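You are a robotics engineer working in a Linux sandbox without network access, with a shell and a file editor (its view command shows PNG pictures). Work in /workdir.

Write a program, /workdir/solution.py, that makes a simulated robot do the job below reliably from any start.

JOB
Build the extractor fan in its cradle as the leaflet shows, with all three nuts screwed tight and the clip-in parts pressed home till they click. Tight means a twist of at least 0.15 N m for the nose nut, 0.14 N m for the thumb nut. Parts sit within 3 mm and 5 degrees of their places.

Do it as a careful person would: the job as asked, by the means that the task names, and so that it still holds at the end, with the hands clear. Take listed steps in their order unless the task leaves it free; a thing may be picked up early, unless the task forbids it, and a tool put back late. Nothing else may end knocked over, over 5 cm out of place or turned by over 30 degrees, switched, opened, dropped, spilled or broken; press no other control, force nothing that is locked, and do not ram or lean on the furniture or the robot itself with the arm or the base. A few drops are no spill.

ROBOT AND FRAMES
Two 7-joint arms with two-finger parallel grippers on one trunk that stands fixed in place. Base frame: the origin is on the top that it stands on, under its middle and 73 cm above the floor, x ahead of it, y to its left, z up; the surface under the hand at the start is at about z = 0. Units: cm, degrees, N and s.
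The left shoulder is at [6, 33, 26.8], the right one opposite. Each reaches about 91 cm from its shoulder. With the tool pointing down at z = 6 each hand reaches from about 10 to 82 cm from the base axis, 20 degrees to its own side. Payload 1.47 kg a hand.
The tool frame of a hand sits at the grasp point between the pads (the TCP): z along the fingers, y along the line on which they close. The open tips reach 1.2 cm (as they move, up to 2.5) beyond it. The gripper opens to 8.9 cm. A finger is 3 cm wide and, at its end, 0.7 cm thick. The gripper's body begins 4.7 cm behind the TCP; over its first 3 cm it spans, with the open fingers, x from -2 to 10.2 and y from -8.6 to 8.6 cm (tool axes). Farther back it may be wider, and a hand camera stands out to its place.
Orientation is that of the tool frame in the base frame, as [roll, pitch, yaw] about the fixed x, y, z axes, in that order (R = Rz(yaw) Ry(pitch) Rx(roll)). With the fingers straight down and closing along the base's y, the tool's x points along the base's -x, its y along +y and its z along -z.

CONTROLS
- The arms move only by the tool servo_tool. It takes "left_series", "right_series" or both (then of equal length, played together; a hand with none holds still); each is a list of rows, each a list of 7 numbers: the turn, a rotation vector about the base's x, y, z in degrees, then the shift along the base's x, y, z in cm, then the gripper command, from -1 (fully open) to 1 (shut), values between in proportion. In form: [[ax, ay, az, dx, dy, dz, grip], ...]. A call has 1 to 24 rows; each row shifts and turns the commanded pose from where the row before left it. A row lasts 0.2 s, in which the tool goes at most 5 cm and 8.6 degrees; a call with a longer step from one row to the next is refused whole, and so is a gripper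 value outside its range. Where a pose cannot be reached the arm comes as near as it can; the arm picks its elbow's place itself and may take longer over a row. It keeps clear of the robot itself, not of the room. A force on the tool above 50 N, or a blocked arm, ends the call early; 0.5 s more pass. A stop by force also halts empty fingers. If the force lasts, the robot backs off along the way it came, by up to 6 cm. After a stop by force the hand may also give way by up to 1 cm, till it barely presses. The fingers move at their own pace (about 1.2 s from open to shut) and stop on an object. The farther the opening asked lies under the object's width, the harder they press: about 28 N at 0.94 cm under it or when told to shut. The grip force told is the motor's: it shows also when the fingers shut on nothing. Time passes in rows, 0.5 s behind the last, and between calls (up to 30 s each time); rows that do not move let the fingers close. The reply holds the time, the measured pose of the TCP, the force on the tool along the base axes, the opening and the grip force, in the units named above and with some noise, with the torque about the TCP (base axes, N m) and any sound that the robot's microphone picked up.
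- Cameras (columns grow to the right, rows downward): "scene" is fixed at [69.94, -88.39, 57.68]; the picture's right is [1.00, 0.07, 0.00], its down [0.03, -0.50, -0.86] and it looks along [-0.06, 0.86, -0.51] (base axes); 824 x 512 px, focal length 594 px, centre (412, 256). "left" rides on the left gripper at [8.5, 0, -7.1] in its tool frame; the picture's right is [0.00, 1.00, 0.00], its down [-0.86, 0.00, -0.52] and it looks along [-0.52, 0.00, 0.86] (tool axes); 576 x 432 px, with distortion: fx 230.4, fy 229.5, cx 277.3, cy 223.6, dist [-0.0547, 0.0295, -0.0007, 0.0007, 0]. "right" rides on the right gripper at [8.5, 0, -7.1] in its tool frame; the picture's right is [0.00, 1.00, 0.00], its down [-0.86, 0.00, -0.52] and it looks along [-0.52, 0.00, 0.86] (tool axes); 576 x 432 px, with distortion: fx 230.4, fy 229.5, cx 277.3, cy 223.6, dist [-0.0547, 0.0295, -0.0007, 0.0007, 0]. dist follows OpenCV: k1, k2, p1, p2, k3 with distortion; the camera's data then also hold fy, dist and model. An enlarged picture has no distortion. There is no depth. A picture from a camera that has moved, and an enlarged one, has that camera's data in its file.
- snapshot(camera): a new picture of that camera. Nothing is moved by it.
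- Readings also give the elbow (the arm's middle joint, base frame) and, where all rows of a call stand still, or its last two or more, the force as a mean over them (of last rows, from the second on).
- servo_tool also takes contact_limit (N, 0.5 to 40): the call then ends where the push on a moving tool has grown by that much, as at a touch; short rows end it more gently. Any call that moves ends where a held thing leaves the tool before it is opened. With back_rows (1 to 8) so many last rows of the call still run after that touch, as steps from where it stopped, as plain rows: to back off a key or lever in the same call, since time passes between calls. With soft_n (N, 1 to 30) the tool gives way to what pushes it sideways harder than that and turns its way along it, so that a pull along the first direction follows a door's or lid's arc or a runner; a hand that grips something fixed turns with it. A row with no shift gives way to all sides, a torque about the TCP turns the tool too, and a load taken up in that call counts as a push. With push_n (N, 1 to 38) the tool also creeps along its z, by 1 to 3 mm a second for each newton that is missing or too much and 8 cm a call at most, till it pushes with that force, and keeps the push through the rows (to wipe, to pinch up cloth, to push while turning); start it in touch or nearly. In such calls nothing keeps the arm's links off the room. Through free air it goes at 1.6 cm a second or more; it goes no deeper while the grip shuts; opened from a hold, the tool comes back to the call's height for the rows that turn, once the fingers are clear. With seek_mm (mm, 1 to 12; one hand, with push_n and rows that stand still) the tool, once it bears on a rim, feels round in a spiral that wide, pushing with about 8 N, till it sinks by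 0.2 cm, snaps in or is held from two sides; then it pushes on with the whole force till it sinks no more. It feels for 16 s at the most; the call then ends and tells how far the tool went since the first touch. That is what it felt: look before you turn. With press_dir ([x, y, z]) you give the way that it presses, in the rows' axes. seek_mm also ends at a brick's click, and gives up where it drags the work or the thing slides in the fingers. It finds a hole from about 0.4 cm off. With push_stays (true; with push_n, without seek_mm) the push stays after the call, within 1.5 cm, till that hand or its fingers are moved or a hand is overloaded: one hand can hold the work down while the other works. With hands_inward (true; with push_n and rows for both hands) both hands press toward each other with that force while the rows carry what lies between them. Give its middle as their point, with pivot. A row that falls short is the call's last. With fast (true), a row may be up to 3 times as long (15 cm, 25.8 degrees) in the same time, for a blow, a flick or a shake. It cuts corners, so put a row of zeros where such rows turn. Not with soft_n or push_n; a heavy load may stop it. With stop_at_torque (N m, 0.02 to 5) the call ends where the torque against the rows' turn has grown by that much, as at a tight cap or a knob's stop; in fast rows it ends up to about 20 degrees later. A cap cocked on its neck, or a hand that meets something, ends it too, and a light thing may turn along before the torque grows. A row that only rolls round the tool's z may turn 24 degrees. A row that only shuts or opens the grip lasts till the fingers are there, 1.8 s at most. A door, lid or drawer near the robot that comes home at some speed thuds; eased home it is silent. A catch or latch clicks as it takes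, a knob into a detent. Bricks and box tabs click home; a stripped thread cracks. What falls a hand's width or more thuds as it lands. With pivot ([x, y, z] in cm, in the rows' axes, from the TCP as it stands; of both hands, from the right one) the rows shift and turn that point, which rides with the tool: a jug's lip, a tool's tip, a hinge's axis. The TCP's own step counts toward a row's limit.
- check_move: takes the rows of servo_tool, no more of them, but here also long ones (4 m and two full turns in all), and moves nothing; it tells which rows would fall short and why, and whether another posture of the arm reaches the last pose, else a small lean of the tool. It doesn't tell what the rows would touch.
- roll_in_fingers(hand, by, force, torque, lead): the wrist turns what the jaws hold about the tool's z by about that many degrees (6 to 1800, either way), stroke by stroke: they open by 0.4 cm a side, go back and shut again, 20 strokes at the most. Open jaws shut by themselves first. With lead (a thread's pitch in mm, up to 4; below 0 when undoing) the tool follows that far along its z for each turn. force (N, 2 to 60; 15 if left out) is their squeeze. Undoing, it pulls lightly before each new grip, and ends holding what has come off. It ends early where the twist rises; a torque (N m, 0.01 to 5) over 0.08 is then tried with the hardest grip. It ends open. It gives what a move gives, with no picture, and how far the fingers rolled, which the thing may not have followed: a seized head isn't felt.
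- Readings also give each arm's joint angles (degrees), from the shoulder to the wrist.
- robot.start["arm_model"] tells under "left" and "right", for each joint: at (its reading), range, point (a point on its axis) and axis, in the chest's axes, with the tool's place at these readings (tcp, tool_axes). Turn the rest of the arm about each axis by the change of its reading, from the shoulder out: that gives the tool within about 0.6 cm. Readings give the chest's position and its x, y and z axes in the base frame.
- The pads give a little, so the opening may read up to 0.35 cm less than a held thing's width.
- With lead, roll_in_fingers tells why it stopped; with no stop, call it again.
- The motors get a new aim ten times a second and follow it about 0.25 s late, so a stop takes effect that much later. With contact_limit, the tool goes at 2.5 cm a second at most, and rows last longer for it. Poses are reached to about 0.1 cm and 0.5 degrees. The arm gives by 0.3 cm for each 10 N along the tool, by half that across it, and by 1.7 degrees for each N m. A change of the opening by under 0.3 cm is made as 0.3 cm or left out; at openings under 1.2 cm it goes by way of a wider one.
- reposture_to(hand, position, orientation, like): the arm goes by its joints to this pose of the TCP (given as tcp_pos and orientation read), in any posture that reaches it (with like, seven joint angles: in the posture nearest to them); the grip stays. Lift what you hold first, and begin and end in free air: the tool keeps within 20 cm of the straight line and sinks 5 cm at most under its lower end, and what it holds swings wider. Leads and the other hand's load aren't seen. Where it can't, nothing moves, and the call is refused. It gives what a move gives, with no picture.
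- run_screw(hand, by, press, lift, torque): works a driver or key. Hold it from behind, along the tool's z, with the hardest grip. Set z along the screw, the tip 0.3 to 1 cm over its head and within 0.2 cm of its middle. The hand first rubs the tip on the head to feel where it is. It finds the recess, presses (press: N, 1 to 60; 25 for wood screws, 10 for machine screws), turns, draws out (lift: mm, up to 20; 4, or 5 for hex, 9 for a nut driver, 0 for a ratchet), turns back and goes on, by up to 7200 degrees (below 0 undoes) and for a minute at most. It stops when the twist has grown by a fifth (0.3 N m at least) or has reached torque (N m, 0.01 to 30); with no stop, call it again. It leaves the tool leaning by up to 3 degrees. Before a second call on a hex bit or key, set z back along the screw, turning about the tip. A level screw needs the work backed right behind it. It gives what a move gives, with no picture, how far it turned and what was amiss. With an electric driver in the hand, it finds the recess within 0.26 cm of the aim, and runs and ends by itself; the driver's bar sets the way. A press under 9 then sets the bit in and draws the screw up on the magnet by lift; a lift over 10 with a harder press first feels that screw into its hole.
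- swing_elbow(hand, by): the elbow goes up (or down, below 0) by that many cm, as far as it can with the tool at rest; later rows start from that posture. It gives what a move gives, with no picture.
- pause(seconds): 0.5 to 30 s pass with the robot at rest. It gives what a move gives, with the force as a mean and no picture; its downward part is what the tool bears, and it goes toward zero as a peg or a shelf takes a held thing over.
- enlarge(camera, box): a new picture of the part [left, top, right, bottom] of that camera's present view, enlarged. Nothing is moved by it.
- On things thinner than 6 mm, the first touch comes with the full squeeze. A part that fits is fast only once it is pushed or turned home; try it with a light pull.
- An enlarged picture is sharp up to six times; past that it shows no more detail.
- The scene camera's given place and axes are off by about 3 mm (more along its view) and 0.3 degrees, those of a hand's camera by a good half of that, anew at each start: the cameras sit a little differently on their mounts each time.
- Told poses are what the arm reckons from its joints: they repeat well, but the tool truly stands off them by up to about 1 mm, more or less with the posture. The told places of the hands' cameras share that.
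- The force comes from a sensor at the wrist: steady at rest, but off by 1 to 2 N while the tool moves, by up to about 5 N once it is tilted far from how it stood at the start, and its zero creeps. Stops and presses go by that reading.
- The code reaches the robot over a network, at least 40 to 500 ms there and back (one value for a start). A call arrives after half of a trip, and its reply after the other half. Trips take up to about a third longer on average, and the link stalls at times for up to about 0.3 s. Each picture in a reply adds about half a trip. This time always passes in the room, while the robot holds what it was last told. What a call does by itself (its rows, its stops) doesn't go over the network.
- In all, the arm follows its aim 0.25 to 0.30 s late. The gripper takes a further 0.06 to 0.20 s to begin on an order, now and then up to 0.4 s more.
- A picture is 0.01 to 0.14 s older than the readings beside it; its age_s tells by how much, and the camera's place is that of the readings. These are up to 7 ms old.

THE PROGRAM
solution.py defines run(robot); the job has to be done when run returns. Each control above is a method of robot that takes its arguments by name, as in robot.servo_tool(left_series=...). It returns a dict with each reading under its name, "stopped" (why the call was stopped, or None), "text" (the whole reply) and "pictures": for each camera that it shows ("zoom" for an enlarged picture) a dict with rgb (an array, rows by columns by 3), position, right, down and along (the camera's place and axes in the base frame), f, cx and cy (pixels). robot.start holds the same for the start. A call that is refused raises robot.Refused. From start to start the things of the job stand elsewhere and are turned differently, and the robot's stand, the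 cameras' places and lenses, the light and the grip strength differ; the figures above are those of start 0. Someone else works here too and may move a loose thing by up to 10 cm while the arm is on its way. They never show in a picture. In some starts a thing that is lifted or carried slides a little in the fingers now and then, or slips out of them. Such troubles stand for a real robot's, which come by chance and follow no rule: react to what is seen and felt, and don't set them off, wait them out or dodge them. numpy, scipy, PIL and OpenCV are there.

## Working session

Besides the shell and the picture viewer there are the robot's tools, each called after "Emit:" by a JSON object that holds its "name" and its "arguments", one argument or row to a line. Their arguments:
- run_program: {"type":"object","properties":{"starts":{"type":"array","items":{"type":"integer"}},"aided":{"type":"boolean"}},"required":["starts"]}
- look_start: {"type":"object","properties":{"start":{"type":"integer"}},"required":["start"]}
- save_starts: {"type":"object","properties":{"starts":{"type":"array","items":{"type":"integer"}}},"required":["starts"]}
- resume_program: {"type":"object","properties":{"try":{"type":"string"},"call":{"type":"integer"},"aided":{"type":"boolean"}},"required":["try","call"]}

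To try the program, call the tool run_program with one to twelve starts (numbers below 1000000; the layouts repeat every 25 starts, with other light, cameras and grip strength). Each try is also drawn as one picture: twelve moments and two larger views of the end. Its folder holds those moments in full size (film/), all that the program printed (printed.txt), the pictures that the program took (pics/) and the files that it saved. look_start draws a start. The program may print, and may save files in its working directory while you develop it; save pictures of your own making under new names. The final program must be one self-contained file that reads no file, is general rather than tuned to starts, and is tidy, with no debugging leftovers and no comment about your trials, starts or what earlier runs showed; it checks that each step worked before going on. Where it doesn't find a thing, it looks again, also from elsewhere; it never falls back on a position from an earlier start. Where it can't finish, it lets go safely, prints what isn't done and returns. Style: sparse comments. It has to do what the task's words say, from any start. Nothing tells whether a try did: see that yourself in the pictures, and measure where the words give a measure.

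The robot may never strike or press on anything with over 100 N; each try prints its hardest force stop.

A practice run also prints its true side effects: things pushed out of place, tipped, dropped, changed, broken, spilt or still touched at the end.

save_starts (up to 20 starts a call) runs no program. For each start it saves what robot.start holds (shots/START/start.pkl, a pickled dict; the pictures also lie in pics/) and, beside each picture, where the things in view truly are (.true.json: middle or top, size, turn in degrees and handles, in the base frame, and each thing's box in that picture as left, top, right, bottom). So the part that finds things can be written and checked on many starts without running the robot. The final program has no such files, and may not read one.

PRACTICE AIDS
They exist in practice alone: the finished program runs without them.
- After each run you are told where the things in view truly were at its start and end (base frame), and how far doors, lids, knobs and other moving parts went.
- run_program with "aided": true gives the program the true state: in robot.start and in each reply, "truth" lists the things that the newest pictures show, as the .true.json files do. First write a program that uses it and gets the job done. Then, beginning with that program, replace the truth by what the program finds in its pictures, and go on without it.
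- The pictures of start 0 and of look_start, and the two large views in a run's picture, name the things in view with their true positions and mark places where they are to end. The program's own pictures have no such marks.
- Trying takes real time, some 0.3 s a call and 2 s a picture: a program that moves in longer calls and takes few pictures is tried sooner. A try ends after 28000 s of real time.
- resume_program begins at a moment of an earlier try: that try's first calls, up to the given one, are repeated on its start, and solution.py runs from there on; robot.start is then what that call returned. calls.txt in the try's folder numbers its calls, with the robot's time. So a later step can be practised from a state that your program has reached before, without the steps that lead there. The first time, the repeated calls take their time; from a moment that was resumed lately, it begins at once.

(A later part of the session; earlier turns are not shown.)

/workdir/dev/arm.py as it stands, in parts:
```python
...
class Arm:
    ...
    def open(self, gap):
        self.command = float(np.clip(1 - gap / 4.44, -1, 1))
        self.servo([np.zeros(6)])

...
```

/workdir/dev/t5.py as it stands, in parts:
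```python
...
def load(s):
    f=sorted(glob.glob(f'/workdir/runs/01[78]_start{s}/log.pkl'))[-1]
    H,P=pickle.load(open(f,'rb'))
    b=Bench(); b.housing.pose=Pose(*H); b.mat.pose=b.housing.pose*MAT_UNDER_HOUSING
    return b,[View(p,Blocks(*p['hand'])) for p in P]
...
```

```bash
cd /workdir && cat src/i_build.py src/z_dev.txt; cat build.sh
```

```text
# ---------------------------------------------------------------- putting together

class Builder(Handler):
    def __init__(self, robot):
        super().__init__(robot)
        self.todo = list(SEATS)

    def sight_base(self, seat, views, pose=None, depth=0.1):
        """Where this hand sees the part that bears the seat."""
        base = self.bench.base(seat)
        seen, match = fit(base.kind.shape, pose or base.pose, views, (0.3, 0.2, 0.12, 0.08, 0.06),
                          belief([0.15, 0.15, depth], [0.15, 0.15, 0.4]), self.bench.bodies(base))
        note('  base', round(match, 2), np.round((seen * seat.pose).p - (base.pose * seat.pose).p, 2), np.round(np.degrees(base.pose.step_to(seen)[3:]), 2))  # dev
        keep(views[-1], 'base', base.kind, seen, self.bench.bodies(base))  # dev
        return seen if match > 0.35 else pose or base.pose

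    def insert(self, arm, seat, turned):
        """Brings the held part past the mouth of its seat, and gives its place as this hand sees it."""
        thing, base, offset = arm.held, self.bench.base(seat), seat.pose * turned

        def tool(height):
            return (seen * offset).shifted(height * Z) * arm.grasp.hold

        def height():
            return arm.pose.p[2] - tool(0).p[2]

        def inside():
            return height() < seat.entry - (0.14 if seat.fix == 'click' else 0.35) or self.link.clicks > clicks

        def close_up():
            points = np.r_[arm.carried(thing.kind.body.corners), (seen * offset)(thing.kind.body.corners)]
            return arm.look(points, 1.0)
        seen, clicks = base.pose, self.link.clicks
        self.go(arm, self.reachable(arm, tool(seat.clear + 1.5), 0) or tool(seat.clear + 0.5))
        view = close_up()
        self.check_hold(arm, view)
        wide = arm.look(base.body.corners)
        seen = self.sight_base(seat, [wide, view])
        if PALM.at(tool(0)).clearance(self.bench.obstacles(thing)) < 0.2 or arm.solve(tool(0)) is None or \
                fingers(arm.gap).at(tool(0)).clearance(self.bench.bodies(thing)) < -0.15:
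            raise Trouble(f'the {thing.kind.name} has slid too far in the jaws')
        arm.move(tool(seat.clear + 0.4), contact_limit=10)
        for attempt in range(5):
            if not arm.move(tool(seat.entry + 0.25), 0.5, contact_limit=6) and height() > seat.entry + 0.5:
                break
            arm.settle(tool(seat.entry + 0.25))
            arm.tare()
            arm.shift(-(seat.entry + 0.5) * Z, 0.15, contact_limit=4)
            note('  lowered', round(height(), 2), 'of', seat.entry, np.round((arm.pose.p - tool(0).p)[:2], 2), np.round(arm.force, 1), arm.read('wrist_torque'))  # dev
            self.check_grip(arm)
            touch = height()
            if not inside() and seat.fix == 'click':
                self.push(arm, 11)
                arm.relax()
                note('  firmer', round(height(), 2), np.round((arm.pose.p - tool(0).p)[:2], 2), np.round(arm.force, 1))  # dev
            if not inside() and attempt:
                arm.servo([STILL] * 2, push_n=10, seek_mm=1 + attempt)
                note('  sought', round(height(), 2), np.round((arm.pose.p - tool(0).p)[:2], 2), self.link.reply['stopped'])  # dev
            if inside():
                return seen * offset
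            # On the rim the part's height is known, so a picture gives the sideways error alone.
            arm.grasp.hold = arm.grasp.hold.shifted(np.clip(touch - seat.entry, -0.3, 0.3) * Z)
            arm.shift(0.3 * Z)
            view = close_up()
            self.check_hold(arm, view)
            seen = self.sight_base(seat, [view], seen, 0.01)
        arm.move(tool(seat.clear + 1.5))
        if seat.fix == 'screw' and thing.last_seen is not None:
            # A nut looks much the same from both ends, and this one may have landed upside down.
            arm.grasp.hold = flipped(thing.kind, arm.carried).inv() * arm.pose
        raise Trouble(f'the {thing.kind.name} does not go in')

    def push(self, arm, most):
        """From a touch, pushes down in stages till a click or this force. The arm gives sideways, which is made good."""
        start, inward, clicks = arm.pose.p, unit((arm.shoulder - arm.pose.p) * [1, 1, 0]), self.link.clicks
        for _ in range(9):
            depth = min(0.6, (most - arm.force[2]) / 16)
            if depth < 0.1 or self.link.clicks > clicks:
                break
            arm.shift(depth * (0.35 * inward - Z) + (start - arm.pose.p + arm.force / 45) * [1, 1, 0], 0.15)
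            note('   pushed', most, np.round(arm.pose.p, 2), np.round(arm.force, 1), arm.read('wrist_torque'))  # dev

    def wiggle(self, arm, along):
        """Works a long part to and fro under load, so that an end on the rim drops in."""
        moves = (np.r_[0, 0, 0, 0.15 * along], np.r_[0.6 * Z, 0, 0, 0])
        arm.servo([k * move for move in moves for k in (1, 1, 0, -1, -1, -1, -1, 0, 1, 1)])
        note('   wiggled', np.round(arm.pose.p, 2), np.round(arm.force, 1), arm.read('wrist_torque'))  # dev

    def press(self, arm, thing, along):
        """Presses a part home with the fingertips, that far along its y from its middle."""
        gap = 2.0 if thing.kind is HOOD else 0.0
        spot = thing.middle + along * thing.pose.R[:, 1]
        tool = Pose([*spot[:2], thing.body.corners[:, 2].max() + tip_reach(gap)], arm.pose.R)
        arm.set_gap(gap)
        arm.move(tool.shifted(1.5 * Z), contact_limit=10)
        arm.tare()
        arm.move(tool.shifted(-0.3 * Z), 0.2, contact_limit=4)
        note('  pressing', np.round(arm.pose.p - tool.p, 2))  # dev
        self.push(arm, 46)
        arm.relax()
        note('  relaxed', np.round(arm.pose.p, 2), np.round(arm.force, 1))  # dev
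        arm.withdraw(tool.shifted(6 * Z))

    def screw(self, arm, place):
        """Runs a nut down in long strokes, then tightens it with the hardest grip."""
        height, lowest = arm.pose.p[2] - 0.05, (place * arm.grasp.hold).p[2]
        arm.shift(-0.1 * Z)
        for _ in range(22):
            rows = int((arm.sign * arm.read('joint angles')[6] + 120) // 20)
            free = arm.servo([[0, 0, -20, 0, 0, -PITCH / 18]] * rows, stop_at_torque=0.1)
            note('  stroke', rows, np.round(arm.carried.p - place.p, 2), arm.read('ft_force'), arm.read('wrist_torque'))  # dev
            self.check_grip(arm)
            if free:
                height = max(height - rows * PITCH / 18, lowest - 0.05)
            else:
                reply = self.link.call('roll_in_fingers', hand=arm.side, by=180, force=15, torque=TIGHT, lead=10 * PITCH)
                note('  roll', np.round(arm.carried.p - place.p, 2), reply['stopped'])  # dev
                if 'torque asked' in (reply['stopped'] or ''):
                    return
            arm.set_gap(arm.grasp.width + 0.8)
            arm.servo([[0, 0, 24, 0, 0, 0]] * int((120 - arm.sign * arm.read('joint angles')[6]) // 24))
            arm.settle(Pose([*place.p[:2], height], turn(Z, Pose(R=arm.pose.R @ DOWN).yaw) @ DOWN))
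            arm.set_gap(0)
        raise Trouble(f'the {arm.held.kind.name} does not get tight')

    def verify(self, arm, thing, proud):
        """Checks in a picture that the part stands at its place, no more than that much too high."""
        view = arm.look(thing.body.corners, 1.0)
        pose, match = fit(thing.kind.shape, thing.pose, [view], (0.4, 0.25, 0.15, 0.08), belief([0.05, 0.05, 0.4], [2, 2, 2]),
                          self.bench.bodies(thing))
        error = thing.pose.step_to(pose)
        note('  verify', round(match, 2), np.round(error[:3], 2), np.round(np.degrees(error[3:]), 1))  # dev
        keep(view, 'verify', thing.kind, pose, self.bench.bodies(thing))  # dev
        if match < 0.5:
            thing.forget()
        elif length(error[:2]) > 0.3 or error[2] > proud or pose.tilt > 5:
            thing.pose = pose
        else:
            return
        raise Trouble(f'the {thing.kind.name} does not sit in its place')

    def fasten(self, arm, seat, turned):
        clicks = self.link.clicks
        place = self.insert(arm, seat, turned)
        if seat.fix == 'screw':
            self.screw(arm, place)
        elif seat.fix == 'set':
            arm.move((place * arm.grasp.hold).shifted(-0.7 * Z), 0.15, contact_limit=8)
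        else:
            for force in (12, 26):
                if self.link.clicks == clicks:
                    self.push(arm, force)
                if self.link.clicks == clicks and seat.kind in LONG and force < 20:
                    self.wiggle(arm, place.R[:, 1])
        thing = self.let_go(arm, 0.25)
        thing.pose = place
        if seat.fix != 'click':
            self.verify(arm, thing, 0.25)
        for along in (0, 4, -4) if thing.kind in LONG else (0, 0):
            if seat.fix == 'click' and self.link.clicks == clicks:
                self.verify(arm, thing, seat.entry - 0.1)
                self.press(arm, thing, along)
        if seat.fix == 'click' and self.link.clicks == clicks:
            raise Trouble(f'the {thing.kind.name} has not clicked')
        if seat.fix == 'click': self.verify(arm, thing, 0.25)  # dev
        thing.loose = False

    def mount(self, seat):
        for _ in range(10):
            things = [t for t in self.bench.things if t.kind is seat.kind and t.loose and t.pose]
            if not things:
                raise Trouble(f'the {seat.kind.name} is not to be seen')
            goal = (self.bench.base(seat).pose * seat.pose).p
            thing = min(things, key=lambda t: (length(t.middle - goal) > 4, t.pose.tilt // 10,
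                                               t.middle[0] * (-1 if seat.pose.p[0] > 6 else 1)))
            self.inspect(thing)
            move = self.planner.next_move(thing, seat)
            if not move:
                thing.forget()
                raise Trouble(f'no hand gets at the {seat.kind.name}')
            part, arm, grasp, place = move
            note(f"t={self.link.reply['time_s']:.0f}", part.kind.name, arm.side, 'slack', grasp.slack, 'lean', round(angle((part.pose * grasp.hold).R[:, 2], -Z)), '->', show(place) if isinstance(place, Pose) else place)  # dev
            if place is not None:
                self.shift_part(*move)
                continue
            turned = self.planner.seatings(arm, thing, seat, grasp)[0]
            if self.pick(arm, thing, grasp):
                return self.fasten(arm, seat, turned)
        raise Trouble(f'the {seat.kind.name} cannot be brought to its seat')

    def empty_hands(self):
        for arm in self.arms:
            if arm.held:
                arm.set_gap(0)
                if arm.holds:
                    self.put_down_anyhow(arm)
                else:
                    self.let_go(arm, 0.6).forget()

    def build(self):
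        if not self.planner:
            self.find_station()
            self.planner = Planner(self.bench, self.arms)
            self.survey()
        while self.todo:
            checkpoint(self)  # dev
            seat = self.todo[0]
            for attempt in range(6):
                try:
                    self.empty_hands()
                    self.find_missing()
                    if seat.kind is COVER:
                        self.clear_surroundings()
                    self.mount(seat)
                    break
                except Trouble as trouble:
                    note('TROUBLE', trouble)  # dev
                    if attempt == 5:
                        raise
            self.todo.pop(0)

    def clear_surroundings(self):
        """Moves aside what the fan would shield from the hands once it is taller."""
        for thing in self.bench.things:
            if thing.loose and thing.pose and thing.kind not in (COVER, FRAME) and self.planner.hemmed_in(thing):
                if move := self.planner.aside(thing, self.planner.taken):
                    self.shift_part(*move)

    def finish(self):
        for _ in range(3):
            try:
                self.empty_hands()
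                return [self.park(arm) for arm in self.arms]
            except Trouble as trouble:
                print(f'While letting go: {trouble}.')


def run(robot):
    builder = Builder(robot)
    builder = resumed(builder)  # dev
    try:
        builder.build()
    except Trouble as trouble:
        print(f'Stopped: {trouble}. Not fitted:', ', '.join(seat.kind.name for seat in builder.todo))
    finally:
        builder.finish()


# ---- dev hooks
import pickle, time, sys, os, json
np.set_printoptions(precision=2, suppress=True, linewidth=170)
CFG = json.load(open('/workdir/dev/cfg.json')) if os.path.exists('/workdir/dev/cfg.json') else {}
def show(p): return f"{np.round(p.p,2)} {np.round(Rotation.from_matrix(p.R).as_euler('xyz',degrees=True),1)}"
LOG = open('log.txt', 'w'); CALLS = [0]; KEPT = [0]
def note(*a, level=1):
    if level <= 1: print(*a, file=LOG, flush=True)
def note_call(name, arguments, reply, heard):
    CALLS[0] += 1
    s = reply.get('stopped')
    if s and name != 'enlarge' and 'as much as was asked' not in s and 'amount asked' not in s: note('    stopped:', name, s[:130])
    if heard: note('   ', heard)
def held_step(a, b, tool):
    g = a.local(tool([0, 0, 1.8]))
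    return f"{np.round((b(g)-a(g))@tool.R,2)} {np.round(np.degrees(turn_between(a.R,b.R))@tool.R,1)}"
def keep(view, what, kind, pose, others=Blocks()):
    im = view.image.astype(np.uint8)[:, :, ::-1].copy()
    P, N, d, _, w = view.edges(kind.shape, pose, 0.08, others)
    for p, ww in zip(view.project(P), w):
        cv2.circle(im, (int(round(p[0]*16)), int(round(p[1]*16))), 20, (0, 255, 0) if ww > 0.4 else (0, 0, 255), -1, cv2.LINE_AA, 4)
    KEPT[0] += 1; cv2.imwrite(f'k{KEPT[0]:03d}_{what}_{kind.name.split()[-1]}.jpg', im, [1, 80])
    LOG.write(f'  [k{KEPT[0]}]\n') if CFG.get('marks') else 0
def pack(v): return dict(rgb=v.image.astype(np.uint8), position=v.cam.p, right=v.cam.R[:,0], down=v.cam.R[:,1], along=v.cam.R[:,2], f=v.f[0], fy=v.f[1], cx=v.centre[0]+.5, cy=v.centre[1]+.5, hand=(v.hand.mid, v.hand.half, v.hand.axes))
def checkpoint(b):
    P = lambda p: p and (p.p, p.R)
    B = lambda k: (k.mid, k.half, k.axes)
    start = b.link.robot.start
    state = dict(n=SEATS.index(b.todo[0]), calls=CALLS[0], housing=P(b.bench.housing.pose), clutter=B(b.bench.clutter),
                 things=[(P(t.pose), t.loose, t.top_known) for t in b.bench.things],
                 arms=[(a.offset, P(a.skew), a.command) for a in b.arms],
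                 start=FIRST[0] or {k: v for k, v in start.items()})
    pickle.dump(state, open(f"ck{state['n']:02d}.pkl", 'wb'))
    note(f"== step {state['n']} {b.todo[0].kind.name} call {CALLS[0]} t={b.link.reply['time_s']:.0f}")
    if state['n'] >= CFG.get('stop', 99): raise Trouble('dev stop')
FIRST = [None]
_Builder = Builder
def Builder(robot):
    return _Builder(robot) if robot.start['time_s'] < 1 else robot
def resumed(b):
    if isinstance(b, _Builder):
        if 'only' in CFG: b.todo = [SEATS[i] for i in CFG['only']]
        return b
    robot = b; state = pickle.load(open(CFG['resume'], 'rb'))
    class Proxy:
        start = state['start']
        def __getattr__(self, k): return getattr(robot, k)
    b = _Builder(Proxy()); FIRST[0] = state['start']; CALLS[0] = state['calls']
    b.link.reply = {**state['start'], **robot.start}
    b.link.call('pause', seconds=0.5)
    b.bench.housing.pose = Pose(*state['housing']); b.bench.mat.pose = b.bench.housing.pose * MAT_UNDER_HOUSING
    b.bench.clutter = Blocks(*state['clutter'])
    for t, (p, loose, top) in zip(b.bench.things, state['things']): t.pose, t.loose, t.top_known = p and Pose(*p), loose, top
    for a, (o, s, c) in zip(b.arms, state['arms']): a.offset, a.skew, a.command = o, Pose(*s), c
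    for a in b.arms: a.mind(b.bench.clutter)
    b.planner = Planner(b.bench, b.arms); b.todo = [SEATS[i] for i in CFG.get('only', range(len(SEATS))) if i >= state['n']]
    return b
#!/bin/bash
# build.sh [extra dev files]: dev build; build.sh final: clean build
cd /workdir
if [ "$1" = final ]; then cat src/[a-y]_*.py | grep -v '  # dev$' > solution.py; else cat src/[a-y]_*.py src/z_dev.txt "$@" > solution.py; fi
python3 -m py_compile solution.py && wc -l solution.py
[ctx4] batches run in parallel (~2.3 s real per sim s). dev/lg.py PREFIX [starts] = digest of logs. cfg key only=[seat indexes]. Hand-over dropped: flat slat is stood on end, then regrasped.
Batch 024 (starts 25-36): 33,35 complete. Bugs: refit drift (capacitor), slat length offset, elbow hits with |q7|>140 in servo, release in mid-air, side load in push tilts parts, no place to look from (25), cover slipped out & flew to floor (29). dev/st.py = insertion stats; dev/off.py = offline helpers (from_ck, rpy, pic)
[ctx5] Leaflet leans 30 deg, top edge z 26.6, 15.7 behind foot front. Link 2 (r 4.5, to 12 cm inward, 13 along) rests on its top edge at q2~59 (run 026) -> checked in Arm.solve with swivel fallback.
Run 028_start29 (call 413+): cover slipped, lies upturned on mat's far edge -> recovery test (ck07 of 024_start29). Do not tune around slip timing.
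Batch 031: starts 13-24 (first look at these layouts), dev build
```

```bash
cd /workdir && ls; ls runs | tail -30; f=$(ls shots/0/*.true.json shots/0/pics/*.true.json 2>/dev/null | head -1); echo $f; head -c 2500 $f; cat dev/t5.py; cat dev/t6.py; cat dev/off.py; cat /tmp/c.py
```

```text
__pycache__
build.sh
dev
pics
runs
shots
show_truth.py
solution.py
src
start0
024_start25
024_start26
024_start27
024_start28
024_start29
024_start30
024_start31
024_start32
024_start33
024_start34
024_start35
024_start36
025_start3
026_start35
027_start29
028_start29
029_start29
030_start29
031_start13
031_start14
031_start15
031_start16
031_start17
031_start18
031_start19
031_start20
031_start21
031_start22
031_start23
031_start24
shots/0/pics/000_left.true.json
{"time_s": 0.0, "things": [{"name": "fan motor", "centre": [67.7, 27.2, 4.9], "size": [3.6, 3.6, 7.4], "yaw": 98.0, "tilt": 0, "foot_top_z": [1.2, 8.6], "box": [326, 280, 345, 313]}, {"name": "impeller", "centre": [41.5, 14.4, 2.6], "size": [9.2, 9.2, 2.8], "yaw": 9.0, "tilt": 0, "foot_top_z": [1.2, 4.0], "box": [253, 153, 307, 204]}, {"name": "front frame", "centre": [47.3, -29.5, 3.4], "size": [16.0, 16.0, 4.4], "yaw": 90.0, "tilt": 0, "foot_top_z": [1.2, 5.6], "box": [-28, 165, 102, 256]}, {"name": "motor hood", "centre": [52.5, 14.9, 2.2], "size": [4.4, 4.4, 2.0], "yaw": 24.0, "tilt": 0, "foot_top_z": [1.2, 3.2], "box": [266, 219, 297, 249]}, {"name": "nose nut", "centre": [69.0, 8.3, 2.2], "size": [2.8, 2.8, 1.9], "yaw": 140.0, "tilt": 0, "foot_top_z": [1.2, 3.1], "box": [246, 286, 259, 299]}, {"name": "terminal block", "centre": [39.1, -10.1, 2.0], "size": [3.0, 1.6, 2.2], "yaw": 23.0, "tilt": 90, "foot_top_z": [1.2, 2.8], "box": [118, 155, 145, 178]}, {"name": "capacitor", "centre": [35.6, -32.7, 0.9], "size": [1.8, 1.8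, 2.5], "yaw": 48.0, "tilt": 90, "foot_top_z": [0.0, 1.8], "box": [-27, 131, -3, 151]}, {"name": "timer module", "centre": [67.8, -13.0, 1.8], "size": [3.6, 1.2, 2.5], "yaw": -31.0, "tilt": 90, "foot_top_z": [1.2, 2.4]}, {"name": "wiring cover", "centre": [64.6, -25.8, 3.0], "size": [16.0, 4.7, 3.6], "yaw": -121.0, "tilt": 0, "foot_top_z": [1.2, 4.8], "box": [50, 256, 134, 306]}, {"name": "pilot lens", "centre": [66.3, -40.5, 2.0], "size": [1.6, 1.6, 1.6], "yaw": -75.0, "tilt": 0, "foot_top_z": [1.2, 2.9], "box": [33, 280, 45, 288]}, {"name": "thumb nut", "centre": [63.3, 12.0, 2.1], "size": [2.1, 2.1, 1.8], "yaw": 90.0, "tilt": 0, "foot_top_z": [1.2, 3.0], "box": [263, 269, 273, 281]}, {"name": "thumb nut", "centre": [60.5, 17.4, 2.1], "size": [2.1, 2.1, 1.8], "yaw": 105.0, "tilt": 0, "foot_top_z": [1.2, 3.0], "box": [288, 259, 299, 271]}, {"name": "grille slat", "centre": [62.3, 27.5, 2.0], "size": [13.0, 0.9, 1.6], "yaw": 90.0, "tilt": 0, "foot_top_z": [1.2, 2.8], "box": [310, 267, 371, 275]}, {"name": "grille slat", "centre": [57.8, 27.5, 2.0], "size": [13.0, 0.9, 1.6], "yaw": 90.0, "tilt": 0, "foot_top_z": [1.2, 2.8], "box": [310, 251, 375, 259]}, {"name": "grille slat", "centre": [51.7, 30.3, 1.7], "size": [13.0, 0.9, 1.6], "yaw": -96.0, "tilt": 90, "foot_top_z": [1.2, 2.1], "box": [327, 222, 395, 236]}, {"name": "grille slat", "centre": [48.8, 27.5, 2.0], "size": [13.0, 0.9, 1.6], "yaw": 90.0, "tilt": 0, "foot_top_z": [1.2, 2.8exec(open('/workdir/dev/t1.py').read().split("if __name__")[0])
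VERB='-v' in sys.argv
def note(*a,level=1):
    if level<=1 or VERB: print(*a)
def load(s):
    f=sorted(glob.glob(f'/workdir/runs/01[78]_start{s}/log.pkl'))[-1]
    H,P=pickle.load(open(f,'rb'))
    b=Bench(); b.housing.pose=Pose(*H); b.mat.pose=b.housing.pose*MAT_UNDER_HOUSING
    return b,[View(p,Blocks(*p['hand'])) for p in P]
def one(s):
    b,V=load(s); T=truth(s); out=[]; t0=time.time()
    for th in b.things:
        p,sc=b.search(th,V,th.kind.rests[:1+(th.kind is SLAT)])
        if p is None: out.append(f'{th.kind.name} NONE'); continue
        if sc>0.3: th.pose=p
        c=p((th.kind.body.corners.min(0)+th.kind.body.corners.max(0))/2); tt=min([t for k,t in T if k is th.kind],key=lambda t:length(t['centre']-c))
        e=length(tt['centre']-c); dt=p.tilt-tt['tilt']
        if th.kind is SLAT and e>3 and sc>.6: continue
        if e>.35 or sc<.7 or abs(dt)>4 or VERB: out.append(f"{th.kind.name} score {sc:.2f} err {e:.2f} tilt {p.tilt:.0f}/{tt['tilt']} at {tt['centre']}")
    b.find_clutter(V)
    return f'start {s} {time.time()-t0:.1f}s\n'+'\n'.join('   '+o for o in out)
if __name__=='__main__':
    from multiprocessing import Pool
    S=[int(a) for a in sys.argv[1:] if a.isdigit()]
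    cv2.setNumThreads(1)
    with Pool(2) as p:
        for r in p.imap(one,S): print(r,flush=True)
# offline planning test on survey data
exec(open('/workdir/dev/t5.py').read().split("if __name__=='__main__':\n    from")[0])
import os
class FakeRobot:
    def __init__(self,s): self.start=pickle.load(open(f'/workdir/shots/{s}/start.pkl','rb'))
def plan(s):
    b,V=load(s); f=f'/workdir/dev/poses{s}.pkl'
    if not os.path.exists(f):
        for th in b.things: th.pose,_=b.search(th,V,th.kind.rests[:1+(th.kind is SLAT)])
        pickle.dump([(t.pose.p,t.pose.R) for t in b.things],open(f,'wb'))
    for t,p in zip(b.things,pickle.load(open(f,'rb'))): t.pose=Pose(*p)
    b.find_clutter(V); w=Worker(FakeRobot(s)); w.bench=b; [a.mind(b.clutter) for a in w.arms]; P=Planner(b,w.arms); out=[f'leaflet {b.clutter.mid[0]} {len(b.clutter.mid)}']
    for seat in SEATS:
        t0=time.time(); th=min((t for t in b.things if t.kind is seat.kind and t.loose),key=lambda t:round(t.pose.tilt/10))
        if seat.kind is COVER:
            for t in b.things:
                if t.loose and t.kind not in (COVER,FRAME) and P.hemmed_in(t):
                    m=P.aside(t,P.taken); out.append(f'early {t.kind.name} {m and m[3].p}')
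                    if m: t.pose=m[3]
        if th.kind in MARKED and FLIP: th.pose=flipped(th.kind,th.pose)
        line=''
        for k in range(6):
            m=P.next_move(th,seat)
            if m is None: line+=' STUCK'; break
            t,arm,g,place=m; tool=t.pose*g.hold
            line+=f" {arm.side[0]}{'' if t is th else '['+t.kind.name+']'}{angle(tool.R[:,2],-Z):.0f}{'*' if g.slack<.5 else ''}{'!' if P.margin<.1 else ''}"
            if place is None: break
            line+=f"/{angle((place*g.hold).R[:,2],-Z):.0f}@{place.p[0]:.0f},{place.p[1]:.0f}"
            t.pose=place
        th.pose=b.base(seat).pose*seat.pose; th.loose=False
        dt=time.time()-t0
        if line not in (' l0',' r0') or dt>3: out.append(f'{seat.kind.name[:5]}{line}'+(f' ({dt:.0f}s)' if dt>3 else ''))
    return f'{s}: '+' | '.join(out)
FLIP='-f' in sys.argv
if __name__=='__main__':
    from multiprocessing import Pool
    cv2.setNumThreads(1)
    with Pool(2) as p:
        for r in p.imap(plan,[int(a) for a in sys.argv[1:] if a.isdigit()]): print(r,flush=True)
import os; os.makedirs('/tmp/w',exist_ok=True); os.chdir('/tmp/w')
exec(open('/workdir/solution.py').read())
def from_ck(path):
    state=pickle.load(open('/workdir/runs/'+path,'rb'))
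    class Fake: start=state['start']
    b=_Builder(Fake())
    b.bench.housing.pose = Pose(*state['housing']); b.bench.mat.pose = b.bench.housing.pose * MAT_UNDER_HOUSING
    b.bench.clutter = Blocks(*state['clutter'])
    for t, (p, loose, top) in zip(b.bench.things, state['things']): t.pose, t.loose, t.top_known = p and Pose(*p), loose, top
    for a, (o, s, c) in zip(b.arms, state['arms']): a.offset, a.skew, a.command = o, Pose(*s), c
    if path<'026':
        c=b.bench.clutter[:1]; R=c.axes[0].T; foot=c.mid[0]-R@[-3.8,0,16.5]; P=Pose(foot,R@turn(Y,38))
        board = Blocks.spanning((-1, 0, -21.3, 21.3, 0, 30.3), (-10, 0, -21.3, 21.3, 0, 20))
        b.bench.clutter=board.at(P*Pose([-0.3, 0, 0.4], turn(Y, -30)))+b.bench.clutter[1:]
    for a in b.arms: a.mind(b.bench.clutter)
    b.planner = Planner(b.bench, b.arms); b.todo = SEATS[state['n']:]
    return b
def rpy(p,e): return Pose(p,Rotation.from_euler('xyz',e,degrees=True).as_matrix())
def thing_of(b,kind): return next(t for t in b.bench.things if t.kind is kind and t.loose)
def pic(run,n,b=None,arm=None):
    import json; from PIL import Image
    d=json.load(open(f'/workdir/runs/{run}/pics/{n:03d}_zoom.json')); d['rgb']=np.array(Image.open(f'/workdir/runs/{run}/pics/{n:03d}_zoom.png').convert('RGB'))
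    return d
exec(open('/workdir/dev/vw2.py').read().split("\nif __name__")[0])
note=lambda *a,level=1: print(*a)
run='031_start14'; b=from_ck(run+'/ck04.pkl'); V=views_of(run,b,380,382); t=thing_of(b,TIMER); t.forget()
for on in (False,True):
    t0=time.time(); p,s=b.bench.search(t,V,on); print(on,round(s,2),p and show(p),p and np.round(p(TIMER.middle),2),round(time.time()-t0))
t.pose=p; t.top_known=True
for k in range(3):
    m=b.planner.next_move(t,SEATS[4]); print(m and (m[0].kind.name,m[1].side,m[2].width,m[2].slack,show(t.pose*m[2].hold),m[3] and show(m[3])))
    if not m or m[3] is None: break
    t.pose=m[3]
```

```bash
cd /workdir && awk '/== step 16/{p=1} p' runs/031_start22/log.txt | cut -c1-170 | head -150
```

```text
== step 16 slat call 841 t=1289
t=1289 slat left slack 0.6 lean 35 -> [47.43 28.39  7.69] [90.  -0.  94.3]
  confirm slat 0.95 [54.22 28.56  1.64] [91.8 90.  96.1] [ 0.04 -0.02  0.01]
  took slat left 1.6 1.6
  hold 0.65 [-0.   -0.09 -0.  ] [-0.   0.1 -0.2] | slid 0.8 [-0.19 -0.1   0.1 ] [-0.1 -0.3 -0.1]
  down [-0.   -0.07 -0.06]
  confirm slat 0.9 [47.44 28.17  7.68] [90. -0. 95.] [ 0.02 -0.15 -0.  ]
t=1313 slat left slack 0.6 lean 35 -> [48.23 18.45  1.2 ] [  0.   0. -25.]
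  confirm slat 0.91 [47.52 28.19  7.7 ] [90.   0.  95.2] [0.08 0.02 0.02]
  took slat left 0.92 0.9
  hold 0.82 [0.   0.06 0.  ] [ 0.1  0.1 -0.2] | slid 0.87 [-0.11  0.09  0.12] [ 0.5  1.2 -0.2]
  down [ 0.05  0.04 -0.03]
  confirm slat 0.95 [48.31 18.44  1.2 ] [ -0.    0.  -24.8] [ 0.03 -0.03 -0.  ]
t=1340 slat left slack 0.6 lean 0 -> None
  confirm slat 0.95 [48.3  18.39  1.2 ] [  0.    0.  -24.8] [-0.01 -0.05 -0.  ]
  took slat left 0.88 0.9
  hold 0.78 [0.   0.08 0.  ] [-0.   0.2 -0.1] | slid 0.79 [0.   0.08 0.22] [ 0.  -1.  -0.1]
  base 0.93 [ 0.07 -0.04 -0.02] [-0.03 -0.01  0.  ]
  lowered 0.72 of 0.7 [ 0.01 -0.03] [-0.7  0.2  0.5] [ 0.13 -0.14  0.02]
   pushed 11 [50.32 -7.55 14.83] [-0.7 -0.6  7.8] [ 0.18 -0.12  0.05]
   pushed 11 [50.32 -7.55 14.83] [-1.3  1.6 11. ] [ 0.23 -0.1   0.04]
  firmer 0.7 [-0.05  0.04]
  hold 0.83 [0.   0.01 0.  ] [ 0.   0.2 -0. ] | slid 0.82 [-0.    0.01  0.17] [ 0.  -0.9 -0.1]
  base 0.95 [ 0.07 -0.03 -0.02] [-0.04 -0.01  0.01]
  lowered 0.67 of 0.7 [ 0.05 -0.03] [-0.1  0.   0.4] [ 0.17 -0.17  0.01]
   pushed 11 [50.41 -7.55 14.76] [-0.4  0.2  6.3] [-0.27 -0.12  0.01]
   pushed 11 [50.41 -7.51 14.61] [-0.2  0.1  8. ] [-0.4  -0.15  0.02]
   pushed 11 [50.36 -7.49 14.49] [0.  0.1 8.3] [-0.42 -0.13  0.04]
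   pushed 11 [50.35 -7.49 14.44] [ 1.8 -1.1  8.7] [-0.33 -0.16  0.07]
   pushed 11 [50.35 -7.49 14.44] [-0.1 -0.4 12. ] [-0.26 -0.07  0.09]
  firmer 0.29 [-0.04  0.1 ]
   wiggled [50.34 -7.5  14.4 ] [ 0.2 -1.2 12.2] [ 0.03 -0.14  0.11]
   pushed 26 [50.33 -7.5  14.4 ] [-0.4  0.5 18.7] [ 0.12 -0.09  0.07]
   pushed 26 [50.32 -7.5  14.39] [-0.4 -0.3 24.7] [ 0.33 -0.07  0.11]
  verify 0.81 [ 0.04 -0.02 -0.09] [ 1.4 -0.9  0.3]
  pressing [ 0.03 -0.03  0.09]
   pushed 46 [50.26 -7.54 14.81] [-0.4 -0.2  8.1] [ 0.14 -0.16  0.03]
   pushed 46 [50.24 -7.54 14.8 ] [ 0.3  0.  14.8] [ 0.22 -0.21  0.01]
   pushed 46 [50.23 -7.53 14.8 ] [-0.2 -0.3 21.8] [ 0.33 -0.2   0.04]
   pushed 46 [50.21 -7.52 14.79] [-1.2  0.1 29.6] [ 0.41 -0.21  0.06]
   pushed 46 [50.19 -7.51 14.79] [-0.1 -0.4 35. ] [ 0.5  -0.27  0.04]
   pushed 46 [50.18 -7.5  14.79] [-1.2  0.  42.6] [ 0.61 -0.28  0.05]
   pushed 46 [50.17 -7.5  14.78] [-1.7  0.1 46.6] [ 0.7  -0.26  0.06]
  verify 0.83 [-0.02 -0.02 -0.17] [ 1.  -0.7  0.1]
  pressing [ 0.13 -0.03  0.11]
   pushed 46 [ 50.38 -11.56  14.85] [0.1 0.  7.3] [ 0.02 -0.18  0.03]
   pushed 46 [ 50.36 -11.55  14.83] [ 0.8  0.5 14.5] [-0.01 -0.21  0.01]
   pushed 46 [ 50.34 -11.54  14.82] [ 1.  -0.6 19.9] [ 0.07 -0.24  0.03]
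   pushed 46 [ 50.33 -11.54  14.81] [ 0.9 -0.8 26.7] [ 0.11 -0.26  0.02]
   pushed 46 [ 50.33 -11.54  14.81] [-1.2  0.3 34.7] [ 0.52 -0.23  0.05]
   pushed 46 [ 50.31 -11.54  14.8 ] [ 0.3 -1.5 40.4] [ 0.34 -0.28  0.04]
    stopped: servo_tool stopped in row 3 (left hand): the arm was blocked; the commanded pose is now the measured one
   pushed 46 [ 50.3  -11.53  14.83] [0.  0.2 2.3] [ 0.21 -0.13  0.03]
   pushed 46 [ 50.29 -11.55  14.82] [-0.6  0.4 10.2] [ 0.27 -0.18  0.01]
   pushed 46 [ 50.28 -11.55  14.81] [-0.4 -0.1 16.8] [ 0.35 -0.19  0.02]
  verify 0.82 [0.   0.   0.04] [-0.1 -1.6 -0. ]
  pressing [-0.01 -0.    0.12]
   pushed 46 [50.24 -3.54 14.87] [0.9 0.7 7.9] [ 0.05 -0.21  0.01]
   pushed 46 [50.23 -3.52 14.84] [-0.1  1.  14.6] [-0.04 -0.21  0.01]
   pushed 46 [50.22 -3.51 14.82] [-0.9  1.  22.5] [-0.09 -0.19  0.03]
   pushed 46 [50.21 -3.5  14.81] [-0.9  1.4 30.3] [-0.01 -0.24 -0.01]
   pushed 46 [50.19 -3.49 14.81] [ 0.5  0.6 36.8] [ 0.07 -0.28 -0.02]
   pushed 46 [50.16 -3.49 14.8 ] [-0.7  0.6 44.6] [ 0.14 -0.29  0.01]
TROUBLE the slat has not clicked
t=1454 slat right slack 0.6 lean 0 -> None
  confirm slat 0.86 [50.46 -7.66 10.83] [  -3.4    1.7 -179.2] [ 0.16 -0.08  0.05]
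  took slat right 0.92 0.9
  hold 0.81 [0.   0.07 0.  ] [-0.   0.2  0. ] | slid 0.81 [ 0.    0.08 -0.02] [-0.   0.5  0. ]
  base 0.55 [ 0.12 -0.15 -0.12] [ 0.03 -0.    0.3 ]
  lowered 0.96 of 0.7 [0.06 0.03] [ 1.2  0.6 -3.7] [-0.24 -0.01 -0.06]
   pushed 11 [50.29 -7.75 15.14] [1.6 2.5 3.6] [-0.71 -0.04 -0.03]
   pushed 11 [50.28 -7.73 14.89] [1.1 1.7 6.8] [-0.62 -0.03 -0.05]
   pushed 11 [50.28 -7.73 14.89] [-1.   0.6 10.5] [-0.6   0.   -0.05]
  firmer 0.69 [0.01 0.05]
  hold 0.72 [-0.    0.01 -0.  ] [-0.   0.  -0.1] | slid 0.69 [-0.    0.01  0.1 ] [-0.  -1.1 -0.1]
  base 0.68 [ 0.21 -0.17 -0.12] [ 0.03 -0.    0.09]
  lowered 0.35 of 0.7 [0.08 0.  ] [ 0.2 -0.2  1.1] [-0.23 -0.05 -0.03]
   pushed 12 [50.36 -7.75 14.75] [1.5 0.  7.3] [-0.62 -0.1   0.05]
   pushed 12 [50.37 -7.73 14.52] [1.3 1.7 8.4] [-0.66 -0.09  0.04]
   pushed 12 [50.37 -7.73 14.51] [-0.2  0.5 11.9] [-0.63 -0.04  0.05]
   wiggled [50.4  -7.75 14.5 ] [ 0.1 -0.9 11.8] [-0.27 -0.06 -0.09]
   pushed 26 [50.38 -7.75 14.49] [ 1.4  0.5 19.5] [-0.46  0.02 -0.04]
   pushed 26 [50.37 -7.76 14.49] [-0.6 -0.5 25.8] [-0.4   0.02 -0.04]
  verify 0.43 [-0.07  0.02 -0.42] [-0.9 -2.2 -0.6]
TROUBLE the slat does not sit in its place
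found slat 0.18 [ 40.54 -10.84   1.65] [82.5 90.  80.3]
found slat 0.63 [ 27.29 -46.34   0.68] [-175.    61.2  -11.8]
  confirm slat 0.33 [ 27.6  -45.42   0.68] [-174.8   63.   -11.6] [0.31 0.92 0.  ]
TROUBLE the slat is not where it was
found slat 0.69 [ 26.16 -26.61   0.17] [18.7 76.7 88.9]
  confirm slat 0.22 [ 27.96 -27.2    0.45] [-95.5  90.  -26.3] [ 1.8  -0.59  0.28]
TROUBLE the slat is not where it was
found slat 0.64 [ 29.65 -49.93   0.42] [180.   60.2 -17.1]
  confirm slat 0.19 [ 29.41 -50.95   0.36] [180.   62.7 -18. ] [-0.24 -1.02 -0.06]
TROUBLE the slat is not where it was
found slat 0 None
found slat 0.75 [ 64.05 -25.67   1.2 ] [-0.  -0.   0.3]
t=1698 slat right slack 0.6 lean 0 -> None
  confirm slat 0.25 [ 64.03 -24.02   1.2 ] [-0.   0.   0.1] [-0.02  1.65 -0.  ]
TROUBLE the slat is not where it was
```

```bash
cd /workdir && ls runs/031_start22 | grep -v '^k[0-9]' | head -40; cat runs/031_start22/printed.txt; ls runs/031_start22/pics | grep -v zoom | head; ls shots; python3 - <<'E'
import json,glob
for s in sorted(glob.glob('/workdir/shots/*'),key=lambda p:int(p.split('/')[-1])):
    T={}
    for f in glob.glob(s+'/pics/*.true.json'):
        for t in json.load(open(f))['things']:
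            if 'slat' in t['name']: T[tuple(t['centre'])]=(t['yaw'],t['tilt'])
    print(s.split('/')[-1],T)
E
```

```text
calls.txt
ck00.pkl
ck01.pkl
ck02.pkl
ck03.pkl
ck04.pkl
ck05.pkl
ck06.pkl
ck07.pkl
ck08.pkl
ck09.pkl
ck10.pkl
ck11.pkl
ck12.pkl
ck13.pkl
ck14.pkl
ck15.pkl
ck16.pkl
film
film.png
log.txt
pics
printed.txt
solution.py
Stopped: the slat is not where it was. Not fitted: slat
000_left.json
000_left.png
000_right.json
000_right.png
000_scene.json
000_scene.png
0
1
10
11
12
2
3
4
5
6
7
8
9
0 {(62.3, 27.5, 2.0): (90.0, 0), (57.8, 27.5, 2.0): (90.0, 0), (51.7, 30.3, 1.7): (-96.0, 90), (48.8, 27.5, 2.0): (90.0, 0)}
1 {(62.3, 27.5, 2.0): (90.0, 0), (56.0, 24.6, 1.7): (91.0, 90), (53.3, 27.5, 2.0): (90.0, 0), (48.8, 27.5, 2.0): (90.0, 0)}
2 {(62.3, 27.5, 2.0): (90.0, 0), (58.8, 30.7, 1.7): (-94.0, 90), (53.3, 27.5, 2.0): (90.0, 0), (48.8, 27.5, 2.0): (90.0, 0)}
3 {(62.3, 27.5, 2.0): (90.0, 0), (57.8, 27.5, 2.0): (90.0, 0), (53.3, 27.5, 2.0): (90.0, 0), (48.8, 27.5, 2.0): (90.0, 0)}
4 {(57.3, 27.5, 2.0): (90.0, 0), (52.8, 27.5, 2.0): (90.0, 0), (48.3, 27.5, 2.0): (90.0, 0), (43.8, 27.5, 2.0): (90.0, 0)}
5 {(62.3, 27.5, 2.0): (90.0, 0), (58.7, 31.3, 1.7): (-88.0, 90), (53.3, 27.5, 2.0): (90.0, 0), (48.8, 27.5, 2.0): (90.0, 0)}
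6 {(62.3, 27.5, 2.0): (90.0, 0), (57.8, 27.5, 2.0): (90.0, 0), (53.3, 27.5, 2.0): (90.0, 0), (48.8, 27.5, 2.0): (90.0, 0)}
7 {(62.3, 27.5, 2.0): (90.0, 0), (57.8, 27.5, 2.0): (90.0, 0), (53.3, 27.5, 2.0): (90.0, 0), (48.8, 27.5, 2.0): (90.0, 0)}
8 {(62.3, 27.5, 2.0): (90.0, 0), (57.8, 27.5, 2.0): (90.0, 0), (53.3, 27.5, 2.0): (90.0, 0), (48.8, 27.5, 2.0): (90.0, 0)}
9 {(62.3, 27.5, 2.0): (90.0, 0), (57.8, 27.5, 2.0): (90.0, 0), (53.3, 27.5, 2.0): (90.0, 0), (48.8, 27.5, 2.0): (90.0, 0)}
10 {(57.3, 22.5, 2.0): (90.0, 0), (52.8, 22.5, 2.0): (90.0, 0), (48.3, 22.5, 2.0): (90.0, 0), (43.8, 22.5, 2.0): (90.0, 0)}
11 {(62.3, 27.5, 2.0): (90.0, 0), (57.8, 27.5, 2.0): (90.0, 0), (53.5, 30.5, 1.7): (90.0, 90), (48.8, 27.5, 2.0): (90.0, 0)}
12 {(62.3, 27.5, 2.0): (90.0, 0), (57.8, 27.5, 2.0): (90.0, 0), (53.3, 27.5, 2.0): (90.0, 0), (48.8, 27.5, 2.0): (90.0, 0)}
```

```bash
cd /workdir && python3 - <<'E'
import glob,re,collections
D=collections.defaultdict(list)
for f in sorted(glob.glob('runs/031_start*/log.txt')):
    k=None
    for l in open(f):
        if l.startswith('== step'): k=' '.join(l.split()[3:-3])
        m=re.match(r'  verify ([\d.]+) \[(.*?)\] \[(.*?)\]',l)
        if m: D[k].append((float(m[1]),[float(v) for v in m[2].split()],[float(v) for v in m[3].split()],f[14:16]))
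import numpy as np
for k,v in D.items():
    M=np.array([a[0] for a in v]); P=np.array([a[1] for a in v]); A=np.array([a[2] for a in v])
    print(k,len(v),'match min/med',M.min(),np.median(M),'z',P[:,2].min(),P[:,2].max(),'xy',np.abs(P[:,:2]).max(),'tilt',np.abs(A[:,:2]).max(),[(a[3],a[0]) for a in v if a[0]<.62])
E
grep -h "snap\|pop" runs/031_start*/log.txt | sort | uniq -c
```

```text
motor 12 match min/med 0.76 0.785 z -0.08 0.09 xy 0.06 tilt 0.9 []
hood 15 match min/med 0.54 0.91 z -0.08 0.24 xy 0.08 tilt 1.5 [('20', 0.54)]
impeller 12 match min/med 0.77 0.815 z 0.07 0.13 xy 0.09 tilt 0.4 []
nose nut 12 match min/med 0.65 0.71 z -0.29 0.14 xy 0.04 tilt 2.5 []
timer module 11 match min/med 0.46 0.65 z -0.14 0.13 xy 0.06 tilt 3.6 [('16', 0.49), ('17', 0.49), ('22', 0.55), ('23', 0.46)]
capacitor 7 match min/med 0.82 0.87 z -0.07 0.05 xy 0.02 tilt 1.3 []
terminal block 8 match min/med 0.28 0.91 z -0.01 0.15 xy 0.05 tilt 1.6 [('15', 0.28)]
wiring cover 6 match min/med 0.75 0.8200000000000001 z -0.02 0.23 xy 0.04 tilt 1.6 []
front frame 6 match min/med 0.86 0.88 z -0.05 0.04 xy 0.09 tilt 0.3 []
thumb nut 12 match min/med 0.77 0.805 z -0.08 0.11 xy 0.05 tilt 1.3 []
pilot lens 6 match min/med 0.83 0.86 z -0.17 0.12 xy 0.02 tilt 0.6 []
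slat 33 match min/med 0.43 0.9 z -0.42 0.1 xy 0.07 tilt 2.3 [('22', 0.43)]
      9     ['heard: pop']
     78     ['heard: snap']
```

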